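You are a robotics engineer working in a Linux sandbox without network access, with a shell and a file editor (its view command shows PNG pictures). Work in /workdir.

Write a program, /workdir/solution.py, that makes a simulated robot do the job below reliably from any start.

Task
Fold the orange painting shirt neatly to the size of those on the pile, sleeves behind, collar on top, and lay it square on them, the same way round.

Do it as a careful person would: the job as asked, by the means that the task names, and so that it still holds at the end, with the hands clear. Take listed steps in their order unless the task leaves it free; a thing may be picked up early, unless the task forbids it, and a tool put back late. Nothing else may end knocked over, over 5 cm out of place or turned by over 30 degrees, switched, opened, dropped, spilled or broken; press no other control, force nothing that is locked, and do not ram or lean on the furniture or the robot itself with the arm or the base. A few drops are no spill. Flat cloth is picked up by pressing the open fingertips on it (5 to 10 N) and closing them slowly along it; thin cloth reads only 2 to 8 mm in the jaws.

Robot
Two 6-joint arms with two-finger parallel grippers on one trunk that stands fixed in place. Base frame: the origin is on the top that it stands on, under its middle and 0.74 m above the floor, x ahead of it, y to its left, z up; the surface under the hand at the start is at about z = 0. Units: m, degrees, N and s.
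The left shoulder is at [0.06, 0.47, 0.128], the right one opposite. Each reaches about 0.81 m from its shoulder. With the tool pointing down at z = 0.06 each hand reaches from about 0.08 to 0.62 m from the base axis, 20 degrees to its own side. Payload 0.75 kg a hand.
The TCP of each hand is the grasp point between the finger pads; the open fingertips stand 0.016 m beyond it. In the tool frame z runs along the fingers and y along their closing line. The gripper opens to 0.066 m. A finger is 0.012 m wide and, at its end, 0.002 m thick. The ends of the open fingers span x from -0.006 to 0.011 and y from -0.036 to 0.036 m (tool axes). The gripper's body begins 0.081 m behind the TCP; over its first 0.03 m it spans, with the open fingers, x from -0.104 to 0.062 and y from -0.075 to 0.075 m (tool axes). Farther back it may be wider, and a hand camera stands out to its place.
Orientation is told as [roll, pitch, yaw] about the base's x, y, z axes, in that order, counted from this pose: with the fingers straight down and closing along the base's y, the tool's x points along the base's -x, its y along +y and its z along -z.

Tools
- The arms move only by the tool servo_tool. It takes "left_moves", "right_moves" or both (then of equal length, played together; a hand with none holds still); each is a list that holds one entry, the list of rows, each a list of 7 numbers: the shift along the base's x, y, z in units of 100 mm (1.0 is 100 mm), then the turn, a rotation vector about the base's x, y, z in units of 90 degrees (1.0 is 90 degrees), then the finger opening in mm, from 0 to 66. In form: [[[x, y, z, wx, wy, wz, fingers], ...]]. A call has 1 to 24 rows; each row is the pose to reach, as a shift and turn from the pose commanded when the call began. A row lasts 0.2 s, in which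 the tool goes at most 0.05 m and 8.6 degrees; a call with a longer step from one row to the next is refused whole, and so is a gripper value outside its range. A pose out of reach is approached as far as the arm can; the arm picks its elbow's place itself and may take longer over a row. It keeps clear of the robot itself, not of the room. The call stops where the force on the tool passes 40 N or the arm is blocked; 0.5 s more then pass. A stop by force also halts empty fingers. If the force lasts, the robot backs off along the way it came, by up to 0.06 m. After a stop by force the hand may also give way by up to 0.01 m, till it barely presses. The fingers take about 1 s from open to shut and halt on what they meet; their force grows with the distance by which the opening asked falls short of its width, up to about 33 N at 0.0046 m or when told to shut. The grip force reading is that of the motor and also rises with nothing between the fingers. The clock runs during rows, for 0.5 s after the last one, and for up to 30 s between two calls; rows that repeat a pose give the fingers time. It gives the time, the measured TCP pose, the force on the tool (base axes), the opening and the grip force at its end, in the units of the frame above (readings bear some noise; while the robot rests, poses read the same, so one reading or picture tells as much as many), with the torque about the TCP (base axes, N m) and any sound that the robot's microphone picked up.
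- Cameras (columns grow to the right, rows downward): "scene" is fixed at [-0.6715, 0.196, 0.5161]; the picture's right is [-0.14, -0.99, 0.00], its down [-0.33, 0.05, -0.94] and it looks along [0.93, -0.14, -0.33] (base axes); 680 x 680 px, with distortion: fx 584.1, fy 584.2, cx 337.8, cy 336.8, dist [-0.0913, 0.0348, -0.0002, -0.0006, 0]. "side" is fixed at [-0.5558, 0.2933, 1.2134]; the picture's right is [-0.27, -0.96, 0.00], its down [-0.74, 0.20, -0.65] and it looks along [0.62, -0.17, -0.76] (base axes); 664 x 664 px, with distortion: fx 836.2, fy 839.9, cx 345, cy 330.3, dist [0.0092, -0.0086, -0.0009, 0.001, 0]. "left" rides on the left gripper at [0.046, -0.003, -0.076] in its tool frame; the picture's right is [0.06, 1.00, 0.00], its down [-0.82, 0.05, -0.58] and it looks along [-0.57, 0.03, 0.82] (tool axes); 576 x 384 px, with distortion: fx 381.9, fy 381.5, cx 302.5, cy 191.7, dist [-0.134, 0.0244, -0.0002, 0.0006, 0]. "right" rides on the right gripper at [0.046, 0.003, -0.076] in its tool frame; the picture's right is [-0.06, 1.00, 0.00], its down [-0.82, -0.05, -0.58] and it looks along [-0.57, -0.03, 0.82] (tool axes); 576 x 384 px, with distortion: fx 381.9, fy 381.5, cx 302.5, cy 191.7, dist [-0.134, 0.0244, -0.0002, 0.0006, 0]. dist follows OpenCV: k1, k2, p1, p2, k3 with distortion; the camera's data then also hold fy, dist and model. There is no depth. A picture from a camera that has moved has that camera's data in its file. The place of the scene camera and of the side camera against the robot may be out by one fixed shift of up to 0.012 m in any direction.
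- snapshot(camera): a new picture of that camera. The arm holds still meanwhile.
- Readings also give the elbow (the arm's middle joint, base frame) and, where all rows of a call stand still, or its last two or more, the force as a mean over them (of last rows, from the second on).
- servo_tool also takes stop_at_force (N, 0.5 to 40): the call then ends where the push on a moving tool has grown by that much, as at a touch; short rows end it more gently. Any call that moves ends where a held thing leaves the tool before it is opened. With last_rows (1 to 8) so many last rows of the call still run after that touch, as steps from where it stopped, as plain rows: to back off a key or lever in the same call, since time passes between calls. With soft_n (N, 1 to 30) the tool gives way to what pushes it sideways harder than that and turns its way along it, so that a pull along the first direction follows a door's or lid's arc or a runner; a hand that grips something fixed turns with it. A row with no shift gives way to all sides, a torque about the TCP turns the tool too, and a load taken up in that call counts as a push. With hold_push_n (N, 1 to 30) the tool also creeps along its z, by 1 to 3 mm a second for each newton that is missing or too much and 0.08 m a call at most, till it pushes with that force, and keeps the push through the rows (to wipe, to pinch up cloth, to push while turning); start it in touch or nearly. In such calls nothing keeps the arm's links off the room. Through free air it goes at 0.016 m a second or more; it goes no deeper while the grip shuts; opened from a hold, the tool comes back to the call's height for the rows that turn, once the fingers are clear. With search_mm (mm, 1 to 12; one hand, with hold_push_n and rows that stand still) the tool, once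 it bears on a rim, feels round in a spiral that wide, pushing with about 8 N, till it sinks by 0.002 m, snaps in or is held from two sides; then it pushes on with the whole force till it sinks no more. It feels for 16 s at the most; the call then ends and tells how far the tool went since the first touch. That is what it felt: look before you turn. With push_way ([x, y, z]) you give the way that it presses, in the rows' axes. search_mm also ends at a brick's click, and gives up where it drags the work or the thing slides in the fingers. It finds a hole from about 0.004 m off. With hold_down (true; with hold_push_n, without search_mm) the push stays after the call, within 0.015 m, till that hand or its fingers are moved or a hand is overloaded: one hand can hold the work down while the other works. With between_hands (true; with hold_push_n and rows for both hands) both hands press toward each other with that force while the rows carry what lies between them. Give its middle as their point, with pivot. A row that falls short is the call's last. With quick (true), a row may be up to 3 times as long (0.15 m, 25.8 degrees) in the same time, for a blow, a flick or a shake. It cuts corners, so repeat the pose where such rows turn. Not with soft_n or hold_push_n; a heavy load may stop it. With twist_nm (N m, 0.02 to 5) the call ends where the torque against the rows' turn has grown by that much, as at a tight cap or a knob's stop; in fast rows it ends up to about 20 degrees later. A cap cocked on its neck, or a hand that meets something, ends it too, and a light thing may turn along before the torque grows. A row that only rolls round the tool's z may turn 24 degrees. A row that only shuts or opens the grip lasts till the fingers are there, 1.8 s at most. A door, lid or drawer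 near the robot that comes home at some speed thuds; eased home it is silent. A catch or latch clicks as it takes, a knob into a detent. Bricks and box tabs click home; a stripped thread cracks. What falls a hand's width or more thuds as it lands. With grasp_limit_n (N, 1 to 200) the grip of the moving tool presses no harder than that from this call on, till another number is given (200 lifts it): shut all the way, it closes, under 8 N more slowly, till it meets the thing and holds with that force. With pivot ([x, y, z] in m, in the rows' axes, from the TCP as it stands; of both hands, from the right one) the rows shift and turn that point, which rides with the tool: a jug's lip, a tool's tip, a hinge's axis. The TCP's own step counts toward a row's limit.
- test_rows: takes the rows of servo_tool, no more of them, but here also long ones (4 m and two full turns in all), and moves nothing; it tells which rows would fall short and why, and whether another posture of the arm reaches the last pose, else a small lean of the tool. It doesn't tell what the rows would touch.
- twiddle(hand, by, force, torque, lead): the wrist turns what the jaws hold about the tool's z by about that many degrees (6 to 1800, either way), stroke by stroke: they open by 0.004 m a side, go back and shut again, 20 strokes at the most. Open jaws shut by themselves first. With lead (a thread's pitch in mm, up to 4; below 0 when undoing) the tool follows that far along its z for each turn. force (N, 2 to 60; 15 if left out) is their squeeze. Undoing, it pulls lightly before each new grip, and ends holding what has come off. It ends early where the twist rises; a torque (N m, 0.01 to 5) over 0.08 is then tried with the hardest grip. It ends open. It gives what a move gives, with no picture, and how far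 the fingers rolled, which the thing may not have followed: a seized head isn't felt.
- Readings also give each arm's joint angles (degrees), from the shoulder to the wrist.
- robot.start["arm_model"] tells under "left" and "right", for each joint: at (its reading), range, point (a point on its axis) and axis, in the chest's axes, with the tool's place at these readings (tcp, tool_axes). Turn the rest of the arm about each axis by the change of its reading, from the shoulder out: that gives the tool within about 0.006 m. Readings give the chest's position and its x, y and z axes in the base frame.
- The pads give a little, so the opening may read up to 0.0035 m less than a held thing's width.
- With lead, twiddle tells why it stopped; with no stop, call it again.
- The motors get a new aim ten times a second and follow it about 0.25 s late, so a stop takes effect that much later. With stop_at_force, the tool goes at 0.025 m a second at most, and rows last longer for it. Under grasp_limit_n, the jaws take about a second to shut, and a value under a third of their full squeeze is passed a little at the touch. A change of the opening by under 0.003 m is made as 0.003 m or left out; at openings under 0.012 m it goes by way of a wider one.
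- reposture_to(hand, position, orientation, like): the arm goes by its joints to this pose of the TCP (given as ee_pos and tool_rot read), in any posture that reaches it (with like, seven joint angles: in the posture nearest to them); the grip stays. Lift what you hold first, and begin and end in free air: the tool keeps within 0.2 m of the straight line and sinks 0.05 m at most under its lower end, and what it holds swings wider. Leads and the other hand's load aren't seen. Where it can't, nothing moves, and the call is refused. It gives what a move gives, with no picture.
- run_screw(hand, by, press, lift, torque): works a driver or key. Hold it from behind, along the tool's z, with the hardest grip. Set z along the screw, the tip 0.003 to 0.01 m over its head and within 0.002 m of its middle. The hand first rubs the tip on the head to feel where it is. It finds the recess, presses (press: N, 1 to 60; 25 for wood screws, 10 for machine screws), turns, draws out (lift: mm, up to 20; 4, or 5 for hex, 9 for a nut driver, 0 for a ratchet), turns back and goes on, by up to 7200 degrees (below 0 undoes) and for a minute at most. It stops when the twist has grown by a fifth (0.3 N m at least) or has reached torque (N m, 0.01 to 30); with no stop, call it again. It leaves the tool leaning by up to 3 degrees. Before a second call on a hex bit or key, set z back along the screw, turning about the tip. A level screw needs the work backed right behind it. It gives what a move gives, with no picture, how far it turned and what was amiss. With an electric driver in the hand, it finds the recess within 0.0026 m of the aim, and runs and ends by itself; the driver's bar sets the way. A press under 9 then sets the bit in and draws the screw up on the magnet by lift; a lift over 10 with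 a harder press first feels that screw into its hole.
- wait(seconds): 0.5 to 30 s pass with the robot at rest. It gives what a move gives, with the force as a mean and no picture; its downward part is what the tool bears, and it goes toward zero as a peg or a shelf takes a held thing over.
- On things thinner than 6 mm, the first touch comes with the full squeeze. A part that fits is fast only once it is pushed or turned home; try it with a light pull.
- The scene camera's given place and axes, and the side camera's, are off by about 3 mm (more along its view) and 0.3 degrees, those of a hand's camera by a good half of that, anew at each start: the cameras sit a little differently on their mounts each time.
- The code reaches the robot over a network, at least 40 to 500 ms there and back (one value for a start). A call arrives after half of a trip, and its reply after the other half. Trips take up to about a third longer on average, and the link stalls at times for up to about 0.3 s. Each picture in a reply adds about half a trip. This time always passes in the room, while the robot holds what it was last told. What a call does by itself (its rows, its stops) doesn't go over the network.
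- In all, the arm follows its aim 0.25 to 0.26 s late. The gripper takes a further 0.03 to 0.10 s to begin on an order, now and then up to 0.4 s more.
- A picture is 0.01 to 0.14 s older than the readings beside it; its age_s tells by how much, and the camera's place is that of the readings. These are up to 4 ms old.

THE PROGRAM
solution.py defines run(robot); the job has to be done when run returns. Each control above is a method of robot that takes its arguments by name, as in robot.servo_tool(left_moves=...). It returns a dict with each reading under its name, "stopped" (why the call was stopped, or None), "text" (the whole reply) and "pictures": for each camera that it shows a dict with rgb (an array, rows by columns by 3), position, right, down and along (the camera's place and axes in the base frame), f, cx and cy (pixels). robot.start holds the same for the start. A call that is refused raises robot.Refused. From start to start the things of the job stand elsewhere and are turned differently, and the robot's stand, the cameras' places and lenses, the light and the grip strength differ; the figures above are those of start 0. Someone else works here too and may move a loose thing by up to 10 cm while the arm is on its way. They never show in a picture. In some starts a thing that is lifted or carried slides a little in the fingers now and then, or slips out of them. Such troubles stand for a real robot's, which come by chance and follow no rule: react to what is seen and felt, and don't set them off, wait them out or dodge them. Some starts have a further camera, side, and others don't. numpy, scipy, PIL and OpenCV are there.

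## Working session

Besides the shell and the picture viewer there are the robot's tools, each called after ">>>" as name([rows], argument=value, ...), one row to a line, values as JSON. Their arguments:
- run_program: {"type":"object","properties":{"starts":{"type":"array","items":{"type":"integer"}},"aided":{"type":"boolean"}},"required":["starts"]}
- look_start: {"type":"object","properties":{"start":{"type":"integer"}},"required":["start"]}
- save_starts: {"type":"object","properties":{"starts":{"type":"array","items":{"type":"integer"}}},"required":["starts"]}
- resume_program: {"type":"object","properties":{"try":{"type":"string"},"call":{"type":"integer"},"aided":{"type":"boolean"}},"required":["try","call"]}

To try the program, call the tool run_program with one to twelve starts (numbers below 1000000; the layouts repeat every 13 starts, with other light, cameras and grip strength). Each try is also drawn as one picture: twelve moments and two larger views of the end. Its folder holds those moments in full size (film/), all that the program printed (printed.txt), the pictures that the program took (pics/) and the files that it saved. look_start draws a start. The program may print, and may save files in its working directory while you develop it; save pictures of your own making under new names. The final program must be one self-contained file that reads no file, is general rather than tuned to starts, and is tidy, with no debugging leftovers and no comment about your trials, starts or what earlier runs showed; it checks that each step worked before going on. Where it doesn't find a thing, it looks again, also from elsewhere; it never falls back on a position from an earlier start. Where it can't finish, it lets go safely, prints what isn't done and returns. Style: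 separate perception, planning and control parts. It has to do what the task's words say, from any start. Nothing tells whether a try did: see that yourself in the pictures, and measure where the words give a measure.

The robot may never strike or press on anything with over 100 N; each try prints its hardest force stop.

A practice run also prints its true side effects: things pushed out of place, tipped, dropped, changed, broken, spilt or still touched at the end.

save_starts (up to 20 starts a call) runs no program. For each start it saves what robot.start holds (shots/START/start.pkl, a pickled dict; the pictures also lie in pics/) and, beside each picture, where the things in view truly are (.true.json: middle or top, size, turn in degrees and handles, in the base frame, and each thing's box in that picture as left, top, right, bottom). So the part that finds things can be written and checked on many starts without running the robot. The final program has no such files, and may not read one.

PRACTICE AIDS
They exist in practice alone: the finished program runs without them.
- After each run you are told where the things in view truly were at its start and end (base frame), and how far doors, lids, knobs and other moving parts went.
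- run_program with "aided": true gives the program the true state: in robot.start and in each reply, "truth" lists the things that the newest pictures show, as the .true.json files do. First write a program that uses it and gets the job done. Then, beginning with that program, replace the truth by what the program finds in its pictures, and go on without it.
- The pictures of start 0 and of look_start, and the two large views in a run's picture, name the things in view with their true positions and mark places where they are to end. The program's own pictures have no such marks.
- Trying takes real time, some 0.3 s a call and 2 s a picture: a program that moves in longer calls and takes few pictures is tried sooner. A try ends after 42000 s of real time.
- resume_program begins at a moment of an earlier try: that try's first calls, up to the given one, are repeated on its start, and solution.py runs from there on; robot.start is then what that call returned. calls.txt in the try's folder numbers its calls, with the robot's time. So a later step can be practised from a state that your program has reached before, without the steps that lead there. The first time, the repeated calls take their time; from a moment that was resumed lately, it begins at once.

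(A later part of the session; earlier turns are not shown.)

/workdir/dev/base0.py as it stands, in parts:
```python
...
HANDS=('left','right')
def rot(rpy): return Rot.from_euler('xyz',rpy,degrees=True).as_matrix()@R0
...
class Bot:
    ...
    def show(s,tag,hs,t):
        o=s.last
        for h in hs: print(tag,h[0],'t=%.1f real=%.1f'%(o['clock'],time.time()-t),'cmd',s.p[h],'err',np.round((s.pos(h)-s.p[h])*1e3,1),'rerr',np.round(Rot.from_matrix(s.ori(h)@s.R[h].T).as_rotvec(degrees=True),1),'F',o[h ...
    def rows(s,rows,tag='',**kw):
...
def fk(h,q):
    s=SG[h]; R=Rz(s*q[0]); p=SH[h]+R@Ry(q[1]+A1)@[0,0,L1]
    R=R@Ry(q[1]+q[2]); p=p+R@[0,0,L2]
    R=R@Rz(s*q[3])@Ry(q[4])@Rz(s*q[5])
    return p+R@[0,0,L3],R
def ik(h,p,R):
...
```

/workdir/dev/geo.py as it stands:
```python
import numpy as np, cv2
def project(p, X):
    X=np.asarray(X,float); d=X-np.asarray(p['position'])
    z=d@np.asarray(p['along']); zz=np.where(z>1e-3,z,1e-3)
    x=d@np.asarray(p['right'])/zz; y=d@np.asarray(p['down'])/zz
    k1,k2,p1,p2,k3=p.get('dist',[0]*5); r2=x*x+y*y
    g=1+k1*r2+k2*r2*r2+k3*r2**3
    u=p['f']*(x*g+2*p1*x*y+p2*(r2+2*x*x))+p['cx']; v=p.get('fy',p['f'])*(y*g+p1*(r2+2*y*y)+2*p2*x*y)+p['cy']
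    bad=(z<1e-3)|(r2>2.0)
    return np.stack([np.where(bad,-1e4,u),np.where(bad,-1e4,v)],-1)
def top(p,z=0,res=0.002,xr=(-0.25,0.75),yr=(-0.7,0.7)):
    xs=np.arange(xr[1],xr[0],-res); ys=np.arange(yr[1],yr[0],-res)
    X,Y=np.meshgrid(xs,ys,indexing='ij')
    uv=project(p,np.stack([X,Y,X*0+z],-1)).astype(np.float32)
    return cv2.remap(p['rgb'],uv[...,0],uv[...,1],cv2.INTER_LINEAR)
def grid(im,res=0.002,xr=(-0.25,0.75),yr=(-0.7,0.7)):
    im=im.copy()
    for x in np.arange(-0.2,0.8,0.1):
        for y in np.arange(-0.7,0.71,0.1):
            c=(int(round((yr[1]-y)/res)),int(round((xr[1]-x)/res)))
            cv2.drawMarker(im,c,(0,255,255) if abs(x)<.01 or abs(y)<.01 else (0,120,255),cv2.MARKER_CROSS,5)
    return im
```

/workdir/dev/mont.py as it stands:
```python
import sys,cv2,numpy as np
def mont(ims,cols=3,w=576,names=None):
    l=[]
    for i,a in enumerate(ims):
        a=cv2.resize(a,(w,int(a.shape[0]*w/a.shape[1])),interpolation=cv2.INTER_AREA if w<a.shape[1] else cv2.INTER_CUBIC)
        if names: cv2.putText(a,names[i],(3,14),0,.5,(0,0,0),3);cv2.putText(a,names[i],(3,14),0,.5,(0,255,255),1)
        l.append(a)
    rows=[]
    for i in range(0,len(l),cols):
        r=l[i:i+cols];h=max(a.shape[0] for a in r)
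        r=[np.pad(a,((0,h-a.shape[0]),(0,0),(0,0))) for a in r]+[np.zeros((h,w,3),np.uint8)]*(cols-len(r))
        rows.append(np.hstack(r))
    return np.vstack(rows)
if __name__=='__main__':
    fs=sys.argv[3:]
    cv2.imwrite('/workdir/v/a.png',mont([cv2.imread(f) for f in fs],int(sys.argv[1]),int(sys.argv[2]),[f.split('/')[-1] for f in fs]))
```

View /workdir/v/a.png

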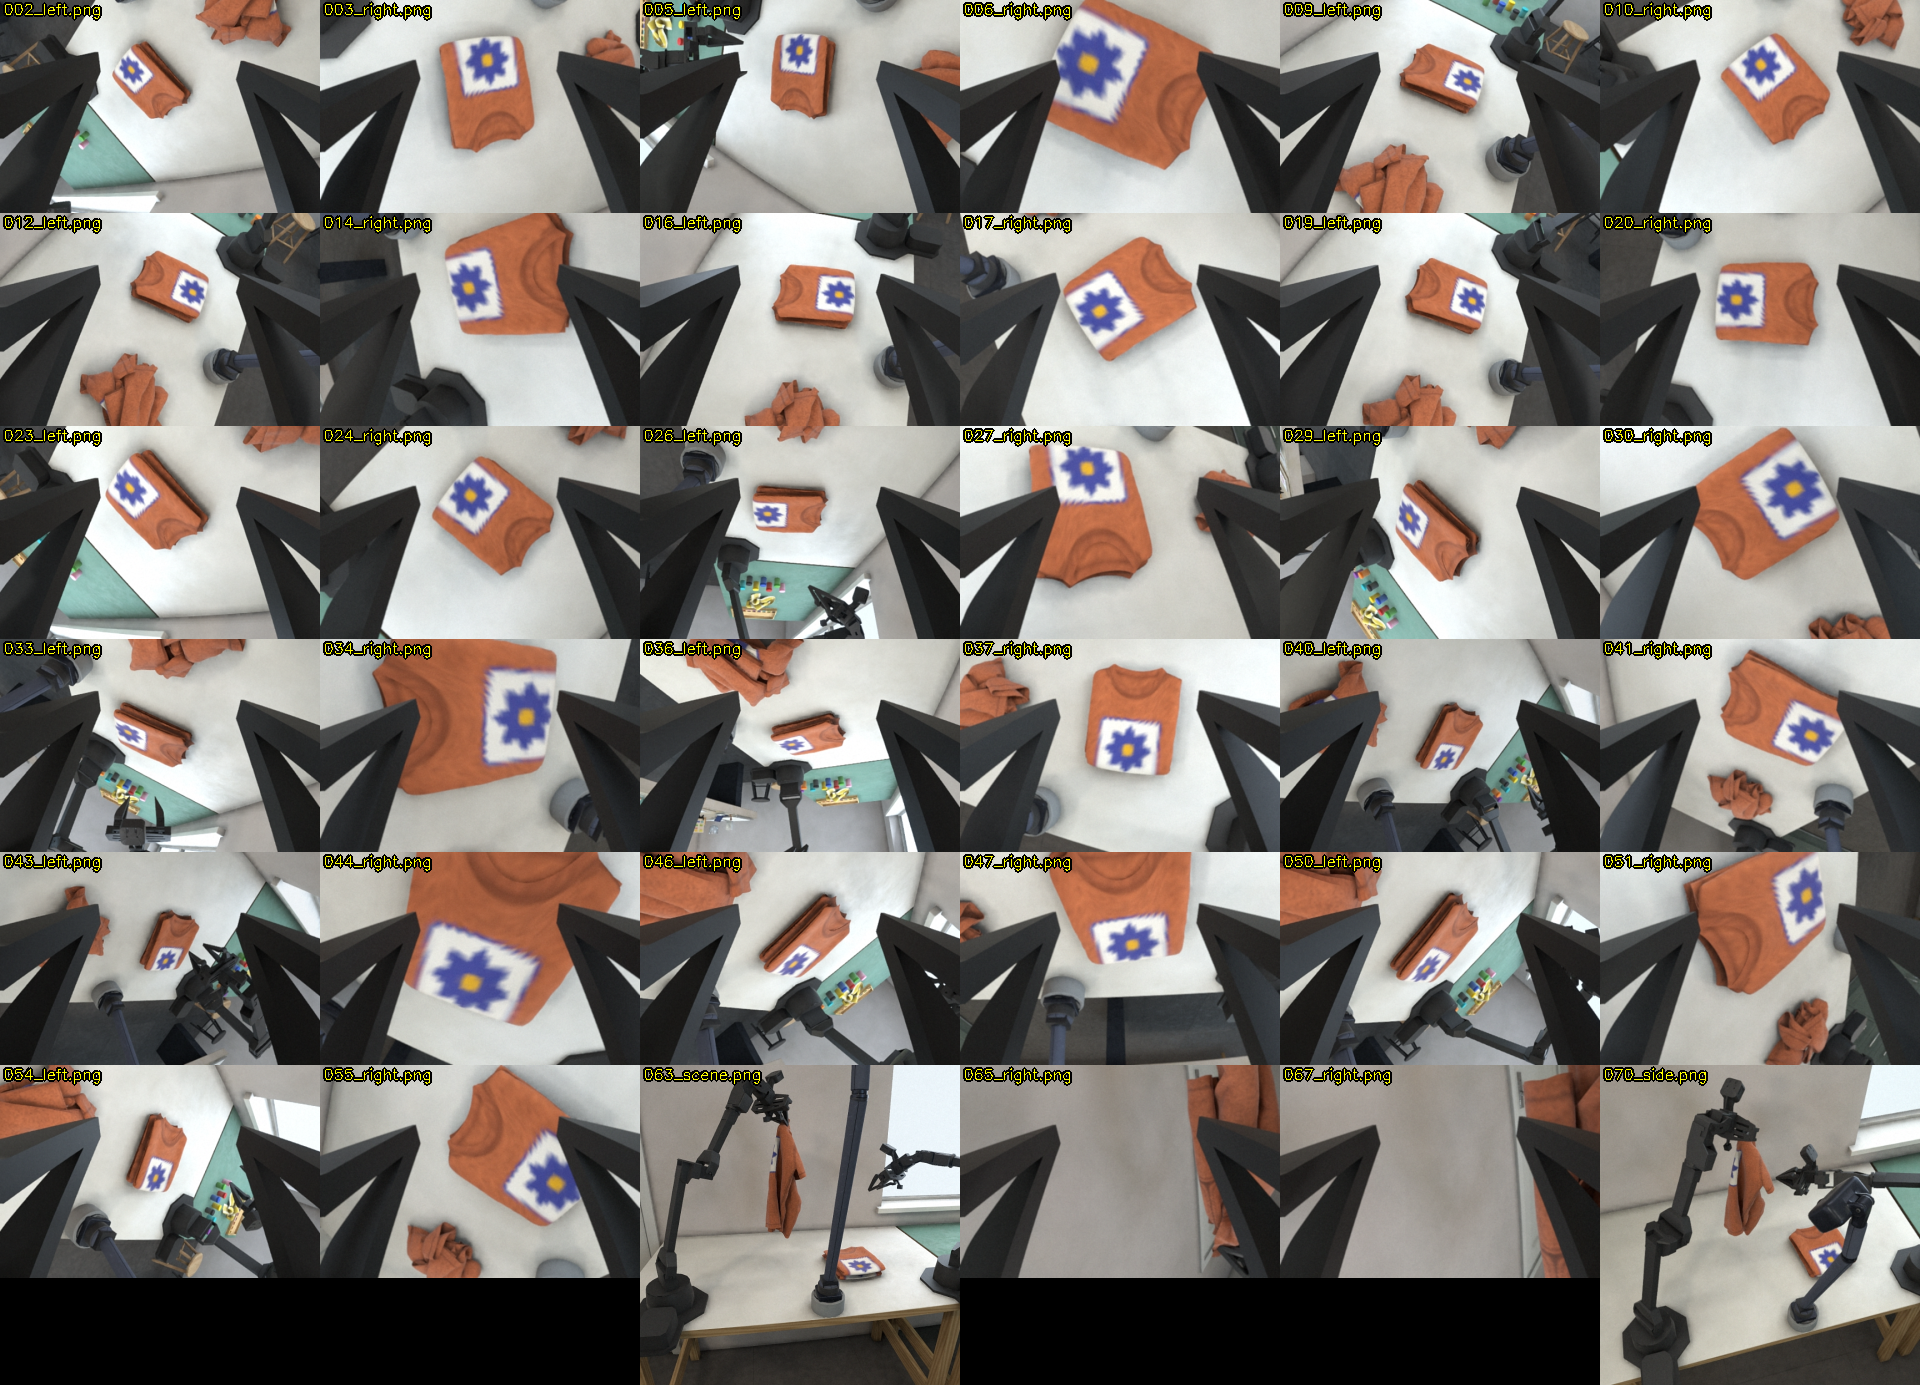

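```bash
cd /workdir && cat > dev/cal1.py <<'EOF'
import sys;sys.path.insert(0,'dev')
from geo import *
from base0 import *
from mont import mont
import glob
def frame(t):
    y=np.radians(t['yaw']+90); return np.array(t['centre'][:2]),np.array([np.cos(y),np.sin(y)]),np.array([-np.sin(y),np.cos(y)])
def W(t,px):
    c,u,v=frame(t); px=np.asarray(px,float)
    xy=c+u*(.2-px[...,1:2]*.001)+v*(.2-px[...,0:1]*.001)
    return np.concatenate([xy,xy[...,:1]*0+.04],-1)
G=np.stack(np.meshgrid(np.arange(400),np.arange(400)),-1)
def rect(p,t):
    uv=project(p,W(t,G)).astype(np.float32); return cv2.remap(p['rgb'],uv[...,0],uv[...,1],cv2.INTER_LINEAR)
def centre(a):
    f=a.astype(float);r,g,b=f[...,0],f[...,1],f[...,2]
    blue=((b>r+25)&(b>g+25)&(b>80)).astype(np.uint8)
    n,l,st,ce=cv2.connectedComponentsWithStats(blue)
    if n<2: return None
    k=1+np.argmax(st[1:,4]); d=np.linalg.norm(G-ce[k],axis=-1)
    w=np.clip(r-b,0,None)*(d<22)
    if w.sum()<1000: return None
    return (G*w[...,None]).sum((0,1))/w.sum()
def feat(a):
    f=a.astype(np.float32)+5; return cv2.GaussianBlur(np.log(f[...,1]),(0,0),1.5)
o=pickle.load(open('runs/005_start0/s004_right.pkl'.replace('004','012'),'rb'))
t=max([t for t in o['truth'] if 'folded' in t['name']],key=lambda t:t['centre'][2]);T=rect(o['pictures']['right'],t);c0=centre(T);print(c0)
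M=np.zeros((400,400),np.uint8);M[int(c0[1])-135:int(c0[1])+35,int(c0[0])-72:int(c0[0])+72]=1
ys,xs=np.nonzero(M);x0,y0=xs.min(),ys.min();Tf=feat(T)[y0:ys.max(),x0:xs.max()].copy()
PT=c0+np.array([[0,0],[-58,-60],[58,-60],[0,-110]])
out={};ims=[]
for s in (0,2,3,9):
    out[s]=[]
    st=pickle.load(open(f'runs/005_start{s}/s001_left.pkl','rb'));t=max([t for t in st['truth'] if 'folded' in t['name']],key=lambda t:t['centre'][2])
    for i in range(1,33):
        h=HANDS[(i+1)%2];p=pickle.load(open(f'runs/005_start{s}/s{i:03d}_{h}.pkl','rb'))['pictures'][h];r=pickle.load(open(f'runs/005_start{s}/r{i:03d}.pkl','rb'))
        a=rect(p,t);c=centre(a)
        if c is None: continue
        H=np.float32([[1,0,x0+c[0]-c0[0]],[0,1,y0+c[1]-c0[1]]])
        ok=cv2.erode((a.max(2)>75).astype(np.uint8),np.ones((9,9)))
        try: cc,H=cv2.findTransformECC(Tf,feat(a),H,cv2.MOTION_AFFINE,(3,100,1e-5),ok,3)
        except Exception: continue
        if cc<.85: continue
        q=(PT-[x0,y0])@H[:,:2].T+H[:,2]
        uv=project(p,W(t,q));p=dict(p);p.pop('rgb')
        out[s].append(dict(h=h,p=p,r=r,uv=uv,X=W(t,PT),cc=cc,t=t))
        if s==0: print(i,h[0],round(cc,3),np.round(c-c0,1),np.round(q[0]-c,1),np.round(H[:,:2].ravel(),3),r[h+'_joint angles'])
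pickle.dump(out,open('dev/cal1.pkl','wb'))
EOF
python3 dev/cal1.py
cat > dev/cal2.py <<'EOF'
import sys;sys.path.insert(0,'dev')
from geo import *
from base0 import *
from scipy.optimize import least_squares
def rz(a): c,s=np.cos(np.radians(a)),np.sin(np.radians(a));return np.array([[c,-s,0],[s,c,0],[0,0,1]])
def ry(a): c,s=np.cos(np.radians(a)),np.sin(np.radians(a));return np.array([[c,0,s],[0,1,0],[-s,0,c]])
import base0; base0.Rz=rz;base0.Ry=ry
D=pickle.load(open('dev/cal1.pkl','rb'))
def prep(d):
    h=d['h'];r=d['r'];P=np.array(r[h+'_ee_pos']);R=rot(r[h+'_tool_rot']);d['q']=ik(h,P,R);p=d['p']
    d['cp']=R.T@(p['position']-P);d['cR']=R.T@np.c_[p['right'],p['down'],p['along']]
def cam(d,dq,mr,mp):
    P,R=fk(d['h'],d['q']+dq);C=R@cv2.Rodrigues(np.radians(mr))[0]@d['cR']
    return dict(d['p'],position=P+R@(d['cp']+mp*1e-3),right=C[:,0],down=C[:,1],along=C[:,2])
for s,L in D.items():
    for d in L: prep(d)
if __name__=='__main__':
  for s,L in D.items():
    def res(x,full=False):
        X=L[0]['X']+x[24:36].reshape(4,3)*1e-3+np.r_[x[36:38],0]*1e-3
        o=[]
        for d in L:
            a=x[:12] if d['h']=='left' else x[12:24]
            o.append((project(cam(d,a[:6],a[6:9],a[9:12]),X)-d['uv']))
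        o=np.array(o)
        if full: return o
        pri=np.r_[[2]*6,[.3]*3,[2]*3]
        return np.r_[o[:,0].ravel()/2,(o[:,1:]-o[:,:1]).ravel()/1.5,x[:12]/pri,x[12:24]/pri,x[24:36]/3,x[36:]/15]
    f=least_squares(res,np.zeros(38));x=f.x
    print(s,'before',np.sqrt((res(x*0,1)**2).mean()),'after',np.sqrt((res(x,1)**2).mean()));print(np.round(x[:12],2));print(np.round(x[12:24],2));print(np.round(x[24:],1))
    if s in(0,):
      for h in HANDS:
        for d,r in zip(L,res(x,1)):
            if d['h']==h: print(h[0],np.round(d['q']),np.round(r[0],1),np.round((r[1:]-r[0]).ravel(),1))
EOF
python3 dev/cal2.py
```

```text
[215.9873 254.627 ]
1 l 0.96 [20.7 52.3] [5.2 0.3] [ 1.145 -0.03   0.087  1.09 ] [35.3, -11.2, 0.0, 69.7, 35.6, 117.9, 5.4]
2 r 0.997 [-3.2 11.8] [-0.6 -0.2] [ 1.009  0.007 -0.008  1.003] [24.8, -16.0, 0.0, 93.8, 32.9, 116.3, 26.4]
3 l 0.976 [ 5.3 43.9] [3.7 0. ] [ 1.099 -0.041  0.08   1.064] [49.7, -5.0, 0.0, 63.7, 42.4, 101.1, 65.6]
4 r 0.995 [-9.6  6.2] [ 0.5 -0.4] [ 1.008  0.023 -0.023  0.996] [46.6, -18.1, 0.0, 116.0, 27.9, 68.2, 88.4]
5 l 0.96 [10.2 28.3] [ 5.1 -0. ] [1.11  0.    0.045 1.075] [43.3, -51.1, 0.0, 124.0, 42.9, 45.2, 152.3]
6 r 0.999 [-6.2  4.8] [-0.1 -0.1] [ 1.012 -0.002 -0.001  1.006] [24.7, -7.7, 0.0, 71.7, 42.5, 122.7, 70.4]
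7 l 0.975 [ 9.8 37.7] [3.9 0.3] [ 1.101 -0.048  0.073  1.072] [32.4, -24.4, 0.0, 82.9, 41.2, 74.0, 159.7]
8 r 0.995 [-8.3 -5.2] [0.9 0.9] [ 0.996  0.006 -0.014  0.979] [34.3, 22.5, 0.0, 57.2, 32.9, 108.9, 137.2]
9 l 0.978 [-10.1  36.1] [3.4 0.1] [ 1.052 -0.029  0.057  1.047] [62.0, -26.7, 0.0, 91.5, 17.6, 55.1, 160.5]
10 r 0.998 [-1.  -1.9] [-0.1 -0.2] [ 1.005  0.002 -0.002  1.016] [50.5, -47.6, 0.0, 121.3, 10.2, 60.1, 159.5]
11 l 0.98 [ 7.2 36. ] [3.5 0.4] [ 1.102 -0.044  0.07   1.078] [35.7, -12.0, 0.0, 76.0, 43.3, 71.5, 155.3]
12 r 1.0 [0. 0.] [ 0. -0.] [1. 0. 0. 1.] [22.7, -20.0, 0.0, 89.6, 40.9, 95.9, 107.7]
13 l 0.961 [ 7.3 39.9] [5.1 0.1] [1.132 0.012 0.058 1.084] [51.7, -5.3, 0.0, 83.5, 29.2, 91.7, 9.2]
14 r 0.998 [-9.3 -0. ] [ 0.6 -0.2] [ 1.015  0.001 -0.005  1.007] [42.1, -2.5, 0.0, 67.8, 32.7, 111.5, 93.1]
15 l 0.954 [-0.3 56.3] [5.5 0.1] [ 1.083 -0.016  0.084  1.058] [48.9, -28.3, 0.0, 82.5, 10.9, 107.2, -28.6]
16 r 0.997 [-3.9  5.3] [-0.5  0.8] [ 1.005  0.002 -0.024  0.988] [23.8, 21.3, 0.0, 73.4, 44.5, 120.8, 21.0]
17 l 0.928 [42.2 60.1] [7.7 2.6] [1.303 0.034 0.113 1.221] [28.7, 26.8, 0.0, 55.7, 42.3, 119.7, -22.7]
18 r 0.99 [-9.3  7.3] [ 0.6 -0. ] [ 1.028  0.009 -0.019  1.024] [68.2, 6.5, 0.0, 74.9, -5.3, 118.9, -2.4]
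19 l 0.869 [89.3 47. ] [10.1  1.7] [1.373 0.033 0.09  1.226] [11.9, -13.1, 0.0, 105.7, 36.3, 96.5, -61.8]
20 r 0.995 [-4.2  5.2] [0.1 1.1] [ 1.019  0.015 -0.026  1.011] [49.4, 22.9, 0.0, 70.8, 0.9, 114.1, -60.4]
21 l 0.875 [78.3 56.8] [10.2  2.3] [ 1.344 -0.031  0.118  1.181] [-3.4, -6.1, 0.0, 88.0, 34.0, 103.3, -107.6]
22 r 0.996 [-6.4 -5.6] [ 0.6 -0.2] [ 1.037 -0.005 -0.001  1.039] [89.8, -20.5, 0.0, 92.8, -37.8, 91.8, -115.1]
23 l 0.95 [26.8 48. ] [6.1 1.3] [ 1.169 -0.035  0.095  1.111] [14.1, -17.3, 0.0, 84.8, 28.1, 85.9, -126.5]
24 r 0.991 [16.5 10.8] [-1.7  0.4] [ 0.959  0.01  -0.007  0.977] [21.4, -29.8, 0.0, 112.6, 9.5, 83.0, -101.5]
25 l 0.952 [10.6 49.1] [5.5 1.1] [ 1.131 -0.071  0.11   1.068] [3.2, 1.3, 0.0, 50.2, 36.7, 107.6, -131.9]
26 r 0.99 [-7.8 -1.7] [1.1 0.8] [ 1.007  0.028 -0.029  0.979] [53.3, 3.4, 0.0, 101.7, 2.9, 66.8, -161.7]
27 l 0.891 [28.  26.9] [10.2  1.2] [1.211 0.099 0.043 1.148] [39.1, -32.1, 0.0, 130.6, 26.2, 45.1, -97.1]
28 r 0.994 [-2.9 -4.1] [0.7 1.4] [ 1.004  0.011 -0.013  0.992] [43.0, 27.3, 0.0, 52.0, 6.0, 112.1, -140.5]
29 l 0.885 [ 7.4 17.1] [10.2  0.9] [1.137 0.123 0.022 1.108] [48.3, -35.4, 0.0, 138.2, 15.7, 30.5, -86.0]
30 r 0.987 [3.7 4.2] [-1.6  1.7] [ 1.     0.004 -0.027  0.988] [26.9, 30.2, 0.0, 64.4, 20.0, 121.9, -54.3]
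31 l 0.944 [-40.6  40.8] [5.4 0.2] [0.98  0.022 0.054 1.011] [76.7, -50.0, 0.0, 114.9, -23.7, 72.4, -67.5]
32 r 0.993 [3.3 3.9] [-0.6  0.4] [ 1.     0.012 -0.012  1.004] [57.0, -20.5, 0.0, 111.0, -17.3, 74.0, -71.9]
0 before 12.570534224020017 after 0.39095547118397206
[ 1.28 -0.06 -0.07 -3.85 -0.16  1.6  -0.01 -0.09 -0.03 -0.94 -0.19  0.02]
[-0.45 -0.64  0.06  2.19 -0.24  2.71 -0.02 -0.13  0.05 -1.14  0.72 -0.48]
[ -1.9   2.   -0.3   1.5   2.7  -0.4  -1.7  -2.4  -2.1   1.6  -1.7  -1.9 -12.7  15.5]
l [ 35. -11.  70.  36. 118.   6.] [0.3 0.2] [-0.1  0.1  0.3  0.1  0.  -0.1]
l [ 50.  -5.  64.  42. 101.  66.] [-0.   0.2] [ 0.1 -0.2  0.1  0.3  0.2 -0.2]
l [ 43. -51. 124.  43.  45. 152.] [ 0.1 -0.5] [ 0.1 -0.  -0.1  0.   0.2  0. ]
l [ 32. -24.  83.  41.  74. 160.] [ 0.2 -0.2] [ 0.   0.1 -0.2 -0.  -0.1  0.1]
l [ 62. -27.  92.  17.  55. 161.] [-0.3  0.1] [0.2 0.3 0.1 0.2 0.6 0.3]
l [ 36. -12.  76.  43.  71. 155.] [ 0.3 -0.1] [ 0.   0.2 -0.2  0.  -0.   0.2]
l [52. -5. 84. 29. 92.  9.] [0.  0.2] [-0.2  0.4  0.5 -0.1 -0.2 -0.3]
l [ 49. -28.  83.  11. 107. -29.] [0.4 0.1] [-0.   0.1  0.1 -0.2 -0.3  0. ]
l [ 29.  27.  56.  42. 120. -23.] [ 0.  -0.1] [-0.4  0.9  0.4  0.2 -0.3 -0.2]
l [ 12. -13. 106.  36.  96. -62.] [-0.1 -0.1] [-0.3 -0.1  0.5  0.6 -0.1  0.1]
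l [  -3.   -6.   88.   34.  103. -108.] [-0.4  0.2] [0.1 0.4 0.5 0.  0.3 0.2]
l [  14.  -17.   85.   28.   86. -126.] [0.1 0.1] [ 0.1  0.2  0.1 -0.3  0.1 -0.1]
l [   3.    1.   50.   37.  108. -132.] [0.4 0.5] [ 0.2 -0.2  0.3 -0.6  0.5 -0.7]
l [ 39. -32. 131.  26.  45. -97.] [-0.6  0.1] [ 0.4  0.4  0.3 -0.5 -0.2  0.5]
l [ 48. -36. 138.  16.  31. -86.] [-0.4  0.3] [ 0.5  0.2  0.2 -0.4 -0.2  0.7]
l [ 77. -50. 115. -24.  72. -67.] [ 0.  -0.5] [-0.   0.1 -0.3  0.  -0.2  0.7]
r [ 25. -16.  94.  33. 116.  26.] [0.4 0.1] [ 0.2 -0.3 -0.1  0.2 -0.   0. ]
r [ 47. -18. 116.  28.  68.  89.] [-0.4  0.7] [-0.1 -0.2  0.4  0.6  0.9  0.6]
r [ 25.  -8.  72.  42. 123.  70.] [ 0.2 -0.4] [ 0.3 -0.2 -0.2  0.2  0.   0.2]
r [ 34.  22.  57.  33. 109. 137.] [-0.3  0. ] [ 0.4 -0.4 -0.1  0.3  0.5  0.2]
r [ 51. -48. 121.  10.  60. 160.] [0.3 0.4] [-0.7  0.1  0.2  0.5 -0.1 -0.1]
r [ 23. -20.  90.  41.  96. 108.] [ 0.  -0.2] [-0.1 -0.4 -0.   0.5  0.2  0.1]
r [ 42.  -3.  68.  33. 112.  93.] [ 0.3 -0.2] [ 0.3 -0.2 -0.2  0.3  0.1  0.4]
r [ 24.  21.  74.  45. 121.  21.] [ 0.2 -0.1] [ 0.6  0.6  0.6 -0.7  0.6  0.1]
r [ 68.   6.  75.  -5. 119.  -2.] [-0.6  0.6] [ 0.6 -0.2  0.6 -0.3  1.  -0.5]
r [ 49.  23.  71.   1. 114. -60.] [-0.1 -0.4] [-0.2 -0.5  0.7  0.8  0.9 -0.2]
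r [  90.  -21.   93.  -38.   92. -115.] [ 0.1 -0.4] [-0.5  0.5  0.4  0.1 -0.1  0. ]
r [  21.  -30.  113.    9.   83. -102.] [0.2 0.5] [ 0.5 -0.1 -0.1 -0.6  0.2 -0.2]
r [  53.    3.  102.    3.   67. -162.] [-0.3  0.6] [ 1.  -0.2 -0.1  0.4  0.6 -0.8]
r [  43.   27.   52.    6.  112. -140.] [-0.2  0.5] [-0.1 -0.4 -0.1  0.3 -0.  -0. ]
r [ 27.  30.  64.  20. 122. -54.] [ 0.3 -0.5] [-0.5  0.5  0.2  0.6 -0.2  0.4]
r [ 57. -21. 111. -17.  74. -72.] [-0.2 -0.4] [ 0.8  0.3 -0.1  0.2  0.   0.9]
2 before 21.651205764714373 after 0.8404569051173173
[-0.91 -0.71 -0.03 -1.25  1.32  3.11  0.03  0.08 -0.07  0.31  0.13 -0.98]
[ 0.56  1.   -0.67 -0.05 -2.37  4.39  0.12 -0.13  0.1  -0.91 -0.01  0.85]
[  1.7  -1.8  -0.5  -0.6  -2.2  -1.3   1.1   2.5  -2.8  -1.8   1.1  -2.9   8.9 -12.9]
3 before 18.095003919059877 after 0.5399753470718831
[-1.44 -0.77 -0.17  3.8  -0.1  -0.59 -0.11 -0.11  0.    0.16  0.49 -1.  ]
[-0.14 -1.01  0.46  0.09 -1.04  0.52  0.22 -0.04  0.02 -0.41 -0.52  0.55]
[ -1.2   0.3   0.   -0.8   1.9   0.3   0.4  -2.1  -1.5   1.1   0.1  -1.  -13.8   7. ]
9 before 15.67832888401747 after 0.4058108210957545
[-0.03 -0.63  0.06  1.47  0.61 -3.55 -0.06  0.01  0.08  0.14  0.04  0.27]
[-0.37 -0.56 -0.09  1.34  2.28 -0.06 -0.05  0.1  -0.02 -0.8   1.19 -1.26]
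[ -0.6   1.9  -0.4   1.    1.3   0.1  -1.2  -1.4  -2.6   0.3  -1.1  -2.  -14.2  19.1]
```

```bash
cd /workdir
mkdir -p src && cat > src/00_geometry.py <<'EOF'
"""Spread out a crumpled T-shirt, fold it like those on the pile and lay it on them."""
import itertools

import cv2
import numpy as np
from scipy import ndimage
from scipy.optimize import least_squares
from scipy.spatial import cKDTree
from scipy.spatial.transform import Rotation

# ======================================================================================
# Geometry: the arms and the cameras (metres and radians, base frame)
# ======================================================================================

HANDS = ("left", "right")
OTHER = {"left": "right", "right": "left"}
SIDE = {"left": 1.0, "right": -1.0}
SHOULDER = {hand: np.array([0.06, 0.47 * SIDE[hand], 0.1279]) for hand in HANDS}
UPPER_ARM, FOREARM, TOOL_LENGTH = 0.30594, 0.3, 0.1998
ELBOW_CRANK = np.radians(11.31)
# The wrist is kept bent one way, so that no path crosses its singular, straight posture.
JOINT_MIN = np.radians([-60, -98, 22, -160, 12, -167])
JOINT_MAX = np.radians([150, 67, 168, 160, 121, 167])
TOOL_DOWN = np.diag([-1.0, 1.0, -1.0])
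FINGERTIP = 0.016
MAST_FOOT, ARM_FOOT = 0.052, 0.108
# Balls (x, y, z, radius in the tool frame) that cover the gripper.
GRIPPER_BALLS = np.array([
    [0, 0, -0.01, 0.015], [0, 0, -0.05, 0.03], [0, 0.055, -0.097, 0.028], [0, -0.055, -0.097, 0.028],
    [-0.078, 0, -0.11, 0.038], [0.044, 0, -0.088, 0.022], [0, 0, -0.14, 0.042], [0, 0, -0.2, 0.042]])
BALL_RADII = np.r_[GRIPPER_BALLS[:, 3], 0.035, 0.035, 0.035, 0.05]
UP = np.array([0.0, 0.0, 1.0])


class Trouble(Exception):
    """A step could not be done."""


def norm(v):
    return np.linalg.norm(v, axis=-1)


def unit(v):
    return v / np.maximum(norm(v), 1e-9)[..., None]


def heading(angle):
    return np.stack([np.cos(angle), np.sin(angle)], -1)


def bearing(v):
    return np.arctan2(v[..., 1], v[..., 0])


def across(v):
    """The plane vector turned a quarter to the left."""
    return np.stack([-v[..., 1], v[..., 0]], -1)


def wrap(angle, period=2 * np.pi):
    return (angle + period / 2) % period - period / 2


def at_height(xy, z):
    x, y, z = np.broadcast_arrays(np.asarray(xy)[..., 0], np.asarray(xy)[..., 1], z)
    return np.stack([x, y, z], -1).astype(float)


def turn(axis, angle):
    """Rotation matrices about a coordinate axis (0, 1 or 2)."""
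    angle = np.asarray(angle, float)
    i, j = (axis + 1) % 3, (axis + 2) % 3
    matrix = np.zeros(angle.shape + (3, 3))
    matrix[..., axis, axis] = 1
    matrix[..., i, i] = matrix[..., j, j] = np.cos(angle)
    matrix[..., j, i] = np.sin(angle)
    matrix[..., i, j] = -np.sin(angle)
    return matrix


def turn_between(start, end):
    return Rotation.from_matrix(end @ np.swapaxes(start, -1, -2)).as_rotvec()


def arm_chain(hand, q):
    """Elbow, TCP and tool axes at the joint angles q."""
    sense = -SIDE[hand]
    swing = turn(2, sense * q[..., 0])
    elbow = SHOULDER[hand] + UPPER_ARM * (swing @ turn(1, q[..., 1] + ELBOW_CRANK))[..., 2]
    forearm = swing @ turn(1, q[..., 1] + q[..., 2])
    axes = forearm @ turn(2, sense * q[..., 3]) @ turn(1, q[..., 4]) @ turn(2, sense * q[..., 5])
    return elbow, elbow + FOREARM * forearm[..., 2] + TOOL_LENGTH * axes[..., 2], axes


def tool_pose(hand, q):
    return arm_chain(hand, q)[1:]


def joints_for(hand, tcp, axes):
    """Joint angles for tool poses, and whether the arm can take them."""
    sense = -SIDE[hand]
    wrist = tcp - TOOL_LENGTH * axes[..., 2] - SHOULDER[hand]
    span = np.maximum(norm(wrist), 1e-3)
    bend = np.arccos(np.clip((span ** 2 - UPPER_ARM ** 2 - FOREARM ** 2) / (2 * UPPER_ARM * FOREARM), -1, 1))
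    rise = np.arccos(np.clip((span ** 2 + UPPER_ARM ** 2 - FOREARM ** 2) / (2 * UPPER_ARM * span), -1, 1))
    upper = np.arctan2(norm(wrist[..., :2]), wrist[..., 2]) - rise
    swing = bearing(wrist)
    rest = np.swapaxes(turn(2, swing) @ turn(1, upper + bend), -1, -2) @ axes
    q = np.stack([sense * swing, upper - ELBOW_CRANK, bend + ELBOW_CRANK,
                  sense * np.arctan2(rest[..., 1, 2], rest[..., 0, 2]),
                  np.arccos(np.clip(rest[..., 2, 2], -1, 1)),
                  sense * np.arctan2(rest[..., 2, 1], -rest[..., 2, 0])], -1)
    return q, np.all((q > JOINT_MIN) & (q < JOINT_MAX), -1)


def tool_axes(yaw, lean):
    """Fingers that close level, across the heading yaw, and point down, tilted toward it by lean."""
    return turn(2, yaw) @ turn(1, np.pi - np.asarray(lean))


def arm_balls(hand, q):
    """Centres of the balls that cover the gripper and the forearm."""
    elbow, tcp, axes = arm_chain(hand, q)
    gripper = tcp[..., None, :] + GRIPPER_BALLS[:, :3] @ np.swapaxes(axes, -1, -2)
    wrist = gripper[..., -1:, :]
    forearm = wrist + (elbow[..., None, :] - wrist) * np.array([0.22, 0.45, 0.7, 1.0])[:, None]
    return np.concatenate([gripper, forearm], -2)


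def gap_between_arms(left_q, right_q):
    left, right = arm_balls("left", left_q), arm_balls("right", right_q)
    gaps = norm(left[..., :, None, :] - right[..., None, :, :]) - BALL_RADII[:, None] - BALL_RADII
    return gaps.min((-1, -2))


class View:
    """A picture with the place and the lens of its camera."""

    def __init__(self, picture):
        self.rgb = np.ascontiguousarray(picture["rgb"], np.uint8)
        self.position = np.asarray(picture["position"], float)
        self.axes = np.column_stack([picture["right"], picture["down"], picture["along"]])
        self.focal = np.array([picture["f"], picture.get("fy", picture["f"])])
        self.centre = np.array([picture["cx"], picture["cy"]])
        self.distortion = np.asarray(picture.get("dist", np.zeros(5)), float)
        self.hand = self.joints = self.mount = None

    def ride_on(self, hand, joints):
        """Tie the camera to a hand whose joints read so."""
        tcp, axes = tool_pose(hand, joints)
        self.hand, self.joints = hand, joints
        self.mount = axes.T @ (self.position - tcp), axes.T @ self.axes

    def correct(self, errors):
        """Move the camera to where it is with these errors of six joints and of its mount's turn."""
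        tcp, axes = tool_pose(self.hand, self.joints + errors[:6])
        self.position = tcp + axes @ self.mount[0]
        self.axes = axes @ cv2.Rodrigues(errors[6:9].copy())[0] @ self.mount[1]

    def project(self, points):
        local = (points - self.position) @ self.axes
        depth = np.maximum(local[..., 2], 1e-3)
        x, y = local[..., 0] / depth, local[..., 1] / depth
        k1, k2, p1, p2, k3 = self.distortion
        r2 = x * x + y * y
        gain = 1 + r2 * (k1 + r2 * (k2 + r2 * k3))
        bent = np.stack([x * gain + 2 * p1 * x * y + p2 * (r2 + 2 * x * x),
                         y * gain + 2 * p2 * x * y + p1 * (r2 + 2 * y * y)], -1)
        return np.where((r2 < 1.6)[..., None], bent * self.focal + self.centre, -1e4)

    def sample(self, points, image=None):
        """The picture (or an image of its size) at a grid of points; black where they are out of view."""
        pixels = self.project(points).astype(np.float32)
        return cv2.remap(self.rgb if image is None else image, pixels, None, cv2.INTER_LINEAR)


EOF
python3 - <<'EOF'
import pickle,numpy as np,cv2,glob,sys
sys.path.insert(0,'/workdir/dev')
from geo import *
# mast shape from fixed cameras
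from mont import mont
l=[]
for i in (4,8,9,13,5,17):
    s=pickle.load(open(f'/workdir/shots/{i}/start.pkl','rb'))
    p=s['pictures']['side' if i in(4,9,13) else 'scene'];a=p['rgb'].copy()
    for z in np.arange(0,.8,.1):
        for x in (-.1,-.05,0):
            u=project(p,np.array([x,0,z]));cv2.circle(a,tuple(np.int32(u)),2,(255,255,0) if x==0 else (0,255,0),-1)
    l.append(a[:,:,::-1])
cv2.imwrite('/workdir/v/a.png',mont(l,3,560))
# colours
for s in (0,2,3,9):
  for f in ('s011_left','s012_right'):
    a=list(pickle.load(open(f'/workdir/runs/005_start{s}/{f}.pkl','rb'))['pictures'].values())[0]['rgb']
    hsv=cv2.cvtColor(a,cv2.COLOR_RGB2HSV);m=(hsv[...,1]>110)&(hsv[...,0]<14)&(hsv[...,2]>50)
    t=(hsv[...,1]<60)&(hsv[...,2]>120);b=(hsv[...,1]>90)&(abs(hsv[...,0]-120.)<15)&(hsv[...,2]>90)
    print(s,f,'orange',np.percentile(hsv[m],[2,50,98],axis=0).T.tolist(),'table',np.median(a[t],0),'blue',np.median(a[b],0),'finger',np.percentile(a[140:170,20:100].reshape(-1,3),95,axis=0),np.percentile(a[150:170,450:520].reshape(-1,3),95,axis=0))
EOF
```

```text
0 s011_left orange [[7.0, 9.0, 10.0], [121.0, 151.0, 175.0], [83.0, 171.0, 205.0]] table [217. 217. 210.] blue [ 85.  90. 168.] finger [77. 79. 81.] [45. 45. 43.]
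0 s012_right orange [[6.0, 9.0, 10.0], [122.0, 157.0, 162.0], [139.0, 175.0, 192.0]] table [203. 204. 199.] blue [ 73.  79. 153.] finger [70. 69. 66.] [41. 41. 41.]
2 s011_left orange [[7.0, 9.0, 10.0], [121.0, 160.0, 167.0], [103.89999999999998, 188.0, 207.0]] table [224. 222. 209.] blue [ 81.  85. 160.] finger [52. 51. 48.] [63.05 62.   58.  ]
2 s012_right orange [[4.0, 9.0, 10.0], [119.0, 154.0, 198.0], [65.0, 185.0, 210.0]] table [222. 213. 195.] blue [ 92.  91. 151.] finger [81. 73. 74.] [40. 37. 34.]
3 s011_left orange [[6.0, 8.0, 9.0], [115.0, 144.0, 176.0], [57.0, 139.0, 167.0]] table [165. 165. 164.] blue [ 77.5  80.  139. ] finger [39. 38. 38.] [44. 44. 43.]
3 s012_right orange [[7.0, 9.0, 10.0], [124.0, 149.0, 155.0], [91.0, 170.0, 187.0]] table [202. 210. 214.] blue [ 75.  82. 162.] finger [168.15 175.1  176.15] [45. 47. 49.]
9 s011_left orange [[7.0, 9.0, 10.0], [122.0, 166.0, 194.0], [64.0, 167.0, 193.0]] table [192. 178. 161.] blue [ 89.  84. 138.] finger [49. 46. 43.] [54. 46. 43.]
9 s012_right orange [[7.0, 9.0, 9.0], [129.0, 172.0, 177.0], [81.0, 210.0, 229.0]] table [244. 227. 206.] blue [ 99.  93. 158.] finger [84. 73. 65.] [59. 54. 51.]
```

View /workdir/v/a.png

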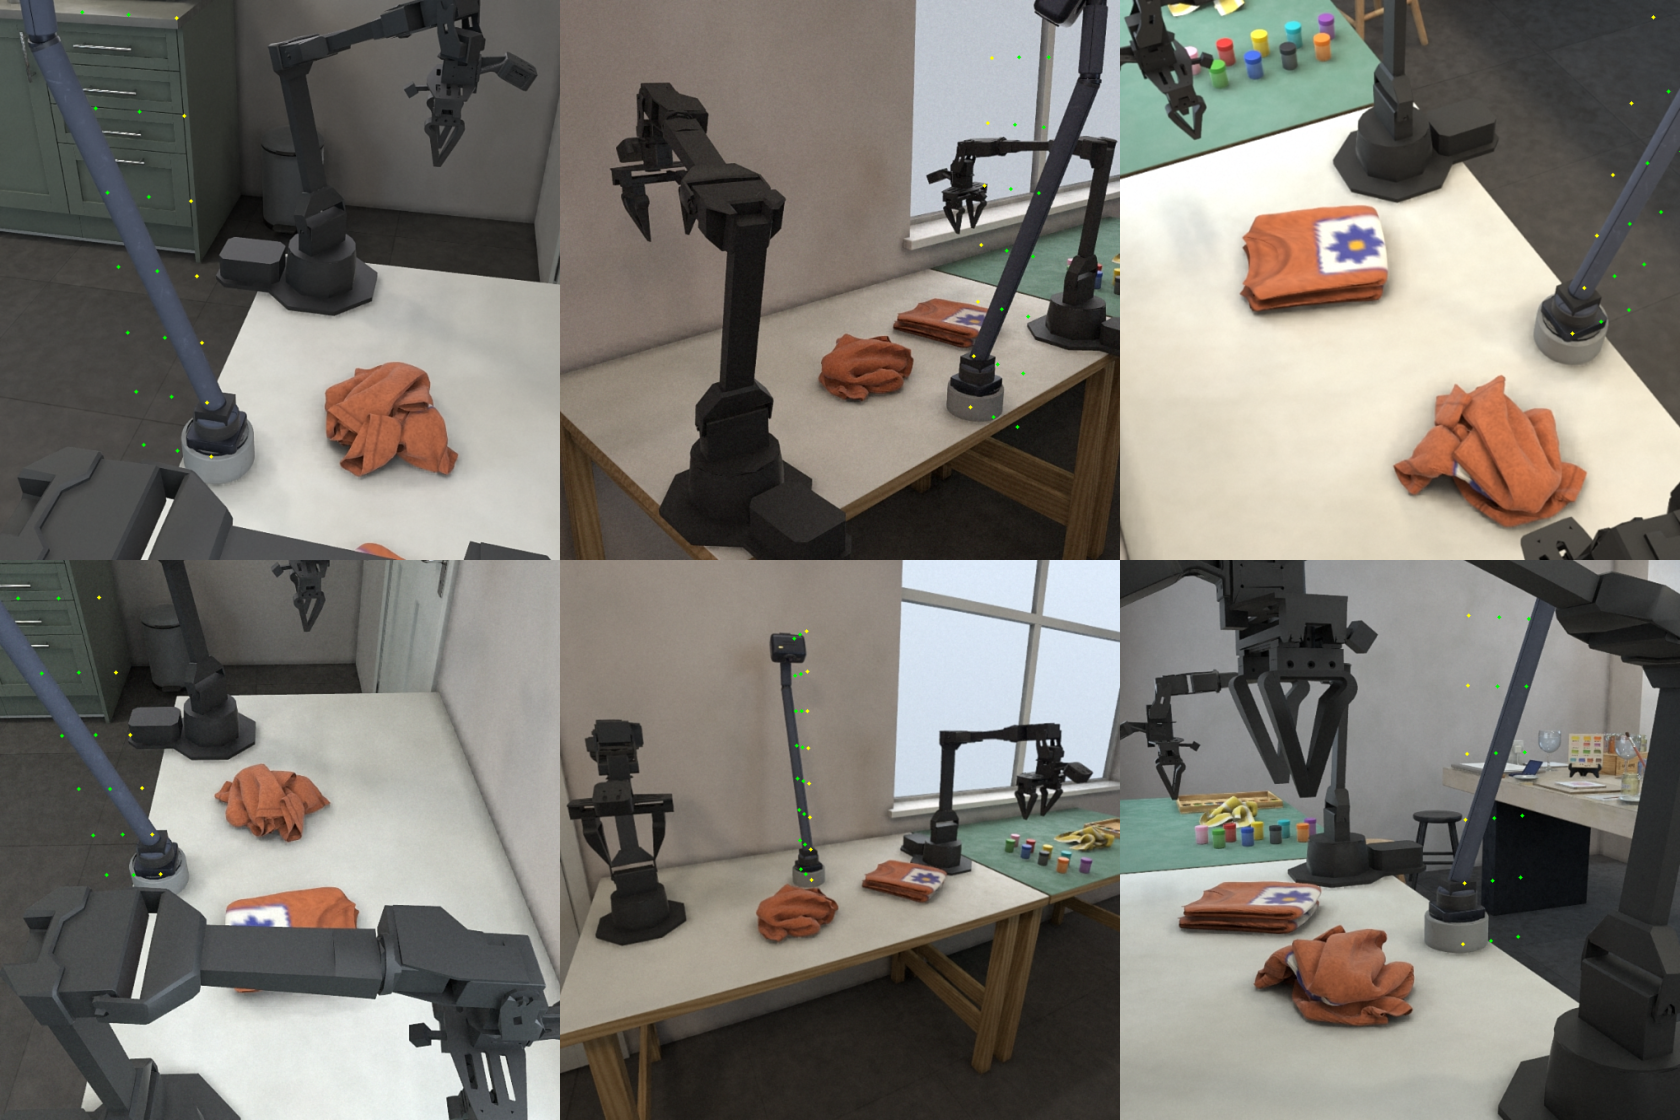

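```bash
cd /workdir && cat > dev/sag.py <<'EOF'
exec(open('src/00_geometry.py').read())
import re,pickle
np.set_printoptions(precision=3,suppress=True,linewidth=200)
rows=[]
for s in (0,2,3,9):
    L=[l for l in open(f'runs/005_start{s}/printed.txt') if l.startswith('j ')]
    prev={}
    for i,l in enumerate(L):
        h=HANDS[i%2];r=pickle.load(open(f'runs/005_start{s}/r{i+1:03d}.pkl','rb'))
        v=[np.array(x.split(),float) for x in re.findall(r'\[([^\],]*)\]',l)[:3]]
        R=Rotation.from_euler('xyz',r[h+'_tool_rot'],degrees=True).as_matrix()@TOOL_DOWN
        q=joints_for(h,np.array(r[h+'_ee_pos']),R)[0];qc=joints_for(h,v[0],Rotation.from_rotvec(-v[2],degrees=True).as_matrix()@R)[0]
        if h in prev: rows.append((s,h,qc,q-qc,qc-prev[h]))
        prev[h]=q
def lever(h,q):
    out=[]
    for j in range(6):
        d=np.zeros(6);d[j]=1e-4
        def zs(q):
            e,p,R=arm_chain(h,q);return np.array([e[2],p[2]-TOOL_LENGTH*R[2,2],R[2,2],R[2,0]])
        out.append((zs(q+d)-zs(q))/1e-4)
    return np.array(out)
for j in range(6):
    A=np.array([np.r_[lever(h,qc)[j],np.clip(d[j]/.01,-1,1)] for s,h,qc,e,d in rows]);y=np.degrees([r[3][j] for r in rows])
    c=np.linalg.lstsq(np.r_[A,np.eye(5)*.01],np.r_[y,[0]*5],rcond=None)[0];res=y-A@c
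    print(j,c,'sd',y.std().round(2),'res',res.std().round(3),[round(res[[r[:2]==(s,h) for r in rows]].mean(),2).item() for s in (0,2,3,9) for h in HANDS])
EOF
python3 dev/sag.py
```

```text
0 [ 0.     0.     0.     0.    -0.097] sd 0.51 res 0.499 [-0.48, -0.27, -0.1, -0.2, -0.2, -0.05, -0.15, -0.08]
1 [-1.695 -2.157 -0.687 -0.551 -0.458] sd 0.66 res 0.393 [0.01, 0.01, 0.14, -0.2, 0.07, 0.11, -0.05, 0.03]
2 [ 0.     2.458  0.013  0.815 -0.307] sd 0.89 res 0.697 [0.18, -0.29, -0.34, 0.28, 0.18, -0.31, 0.37, -0.27]
3 [ 0.     0.    -0.669 -1.073 -0.163] sd 0.88 res 0.496 [0.17, 0.04, 0.01, -0.23, 0.12, 0.08, 0.07, 0.11]
4 [ 0.    -0.    -0.975 -0.83  -0.121] sd 0.84 res 0.502 [0.47, 0.94, 1.08, 0.6, 0.5, 1.07, 0.37, 1.09]
5 [ 0.     0.     0.     0.677 -0.146] sd 0.87 res 0.818 [-0.11, 0.02, 0.35, 0.34, 0.15, -0.16, 0.08, 0.12]
```

```bash
cd /workdir && cat >> dev/sag.py <<'EOF'
keys=[(s,h) for s in (0,2,3,9) for h in HANDS]
Lv=np.array([lever(h,qc) for s,h,qc,e,d in rows]);Sg=np.array([np.clip(r[4]/.01,-1,1) for r in rows]);E=np.degrees([r[3] for r in rows])
J=[]
for s,h,qc,e,d in rows:
    p,R=tool_pose(h,qc);J.append(np.array([np.degrees(joints_for(h,p+v[:3]*1e-3,R@Rotation.from_rotvec(v[3:],degrees=True).as_matrix())[0]-qc)*100 for v in np.eye(6)*.01]).T)
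J=np.array(J);K=np.array([keys.index(r[:2]) for r in rows])
def res(x,full=False):
    c=x[:30].reshape(6,5);o=x[30:].reshape(8,6)
    r=E-(Lv*c[:,:4]).sum(-1)-Sg*c[:,4]-np.einsum('nij,nj->ni',J,o[K])
    return r if full else np.r_[r.ravel(),x*.01]
f=least_squares(res,np.zeros(78),loss='soft_l1',f_scale=.1);print(f.x[:30].reshape(6,5));print(res(f.x,1).std(0))
for k,o in zip(keys,f.x[30:].reshape(8,6)):
    st=pickle.load(open(f'shots/{k[0]}/start.pkl','rb'));print(k,o,st[k[1]+'_ee_pos'],st[k[1]+'_tool_rot'])
EOF
python3 dev/sag.py | tail -16
```

```text
5 [ 0.     0.     0.     0.677 -0.146] sd 0.87 res 0.818 [-0.11, 0.02, 0.35, 0.34, 0.15, -0.16, 0.08, 0.12]
[[ 0.     0.     0.     0.    -0.084]
 [-1.223 -1.625 -0.304  0.001 -0.465]
 [ 0.    -1.586  0.03   0.018 -0.455]
 [ 0.    -0.    -0.482 -0.077 -0.145]
 [ 0.    -0.    -0.181 -0.126 -0.161]
 [-0.     0.     0.     0.205 -0.104]]
[0.229 0.191 0.315 0.227 0.245 0.253]
(0, 'left') [ 0.517  0.56   3.2    0.07  -0.644 -0.014] [0.3007, 0.4597, 0.2632] [0.1, 0.7, 0.0]
(0, 'right') [ 0.665 -0.427  5.232 -0.029 -0.844 -0.072] [0.3952, -0.4706, 0.203] [-0.2, 0.9, 0.1]
(2, 'left') [ 0.807 -0.131  4.997  0.006 -0.942 -0.055] [0.3955, 0.4697, 0.203] [0.1, 0.8, 0.0]
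(2, 'right') [-0.539 -1.311  3.513 -0.368 -0.458  0.09 ] [0.2723, -0.3181, 0.3593] [-0.4, 0.5, 0.1]
(3, 'left') [-0.483 -0.105  3.537  0.286 -0.6   -0.007] [0.3124, 0.3762, 0.3155] [0.2, 0.7, -0.1]
(3, 'right') [ 0.748  0.294  5.095  0.101 -0.854 -0.103] [0.3953, -0.47, 0.2033] [-0.1, 0.8, 0.2]
(9, 'left') [-0.895 -0.09   3.224  0.053 -0.487  0.043] [0.3229, 0.4298, 0.29] [0.2, 0.7, 0.0]
(9, 'right') [ 0.658  0.172  4.826  0.197 -0.772 -0.041] [0.3956, -0.471, 0.2031] [-0.1, 0.8, 0.1]
```

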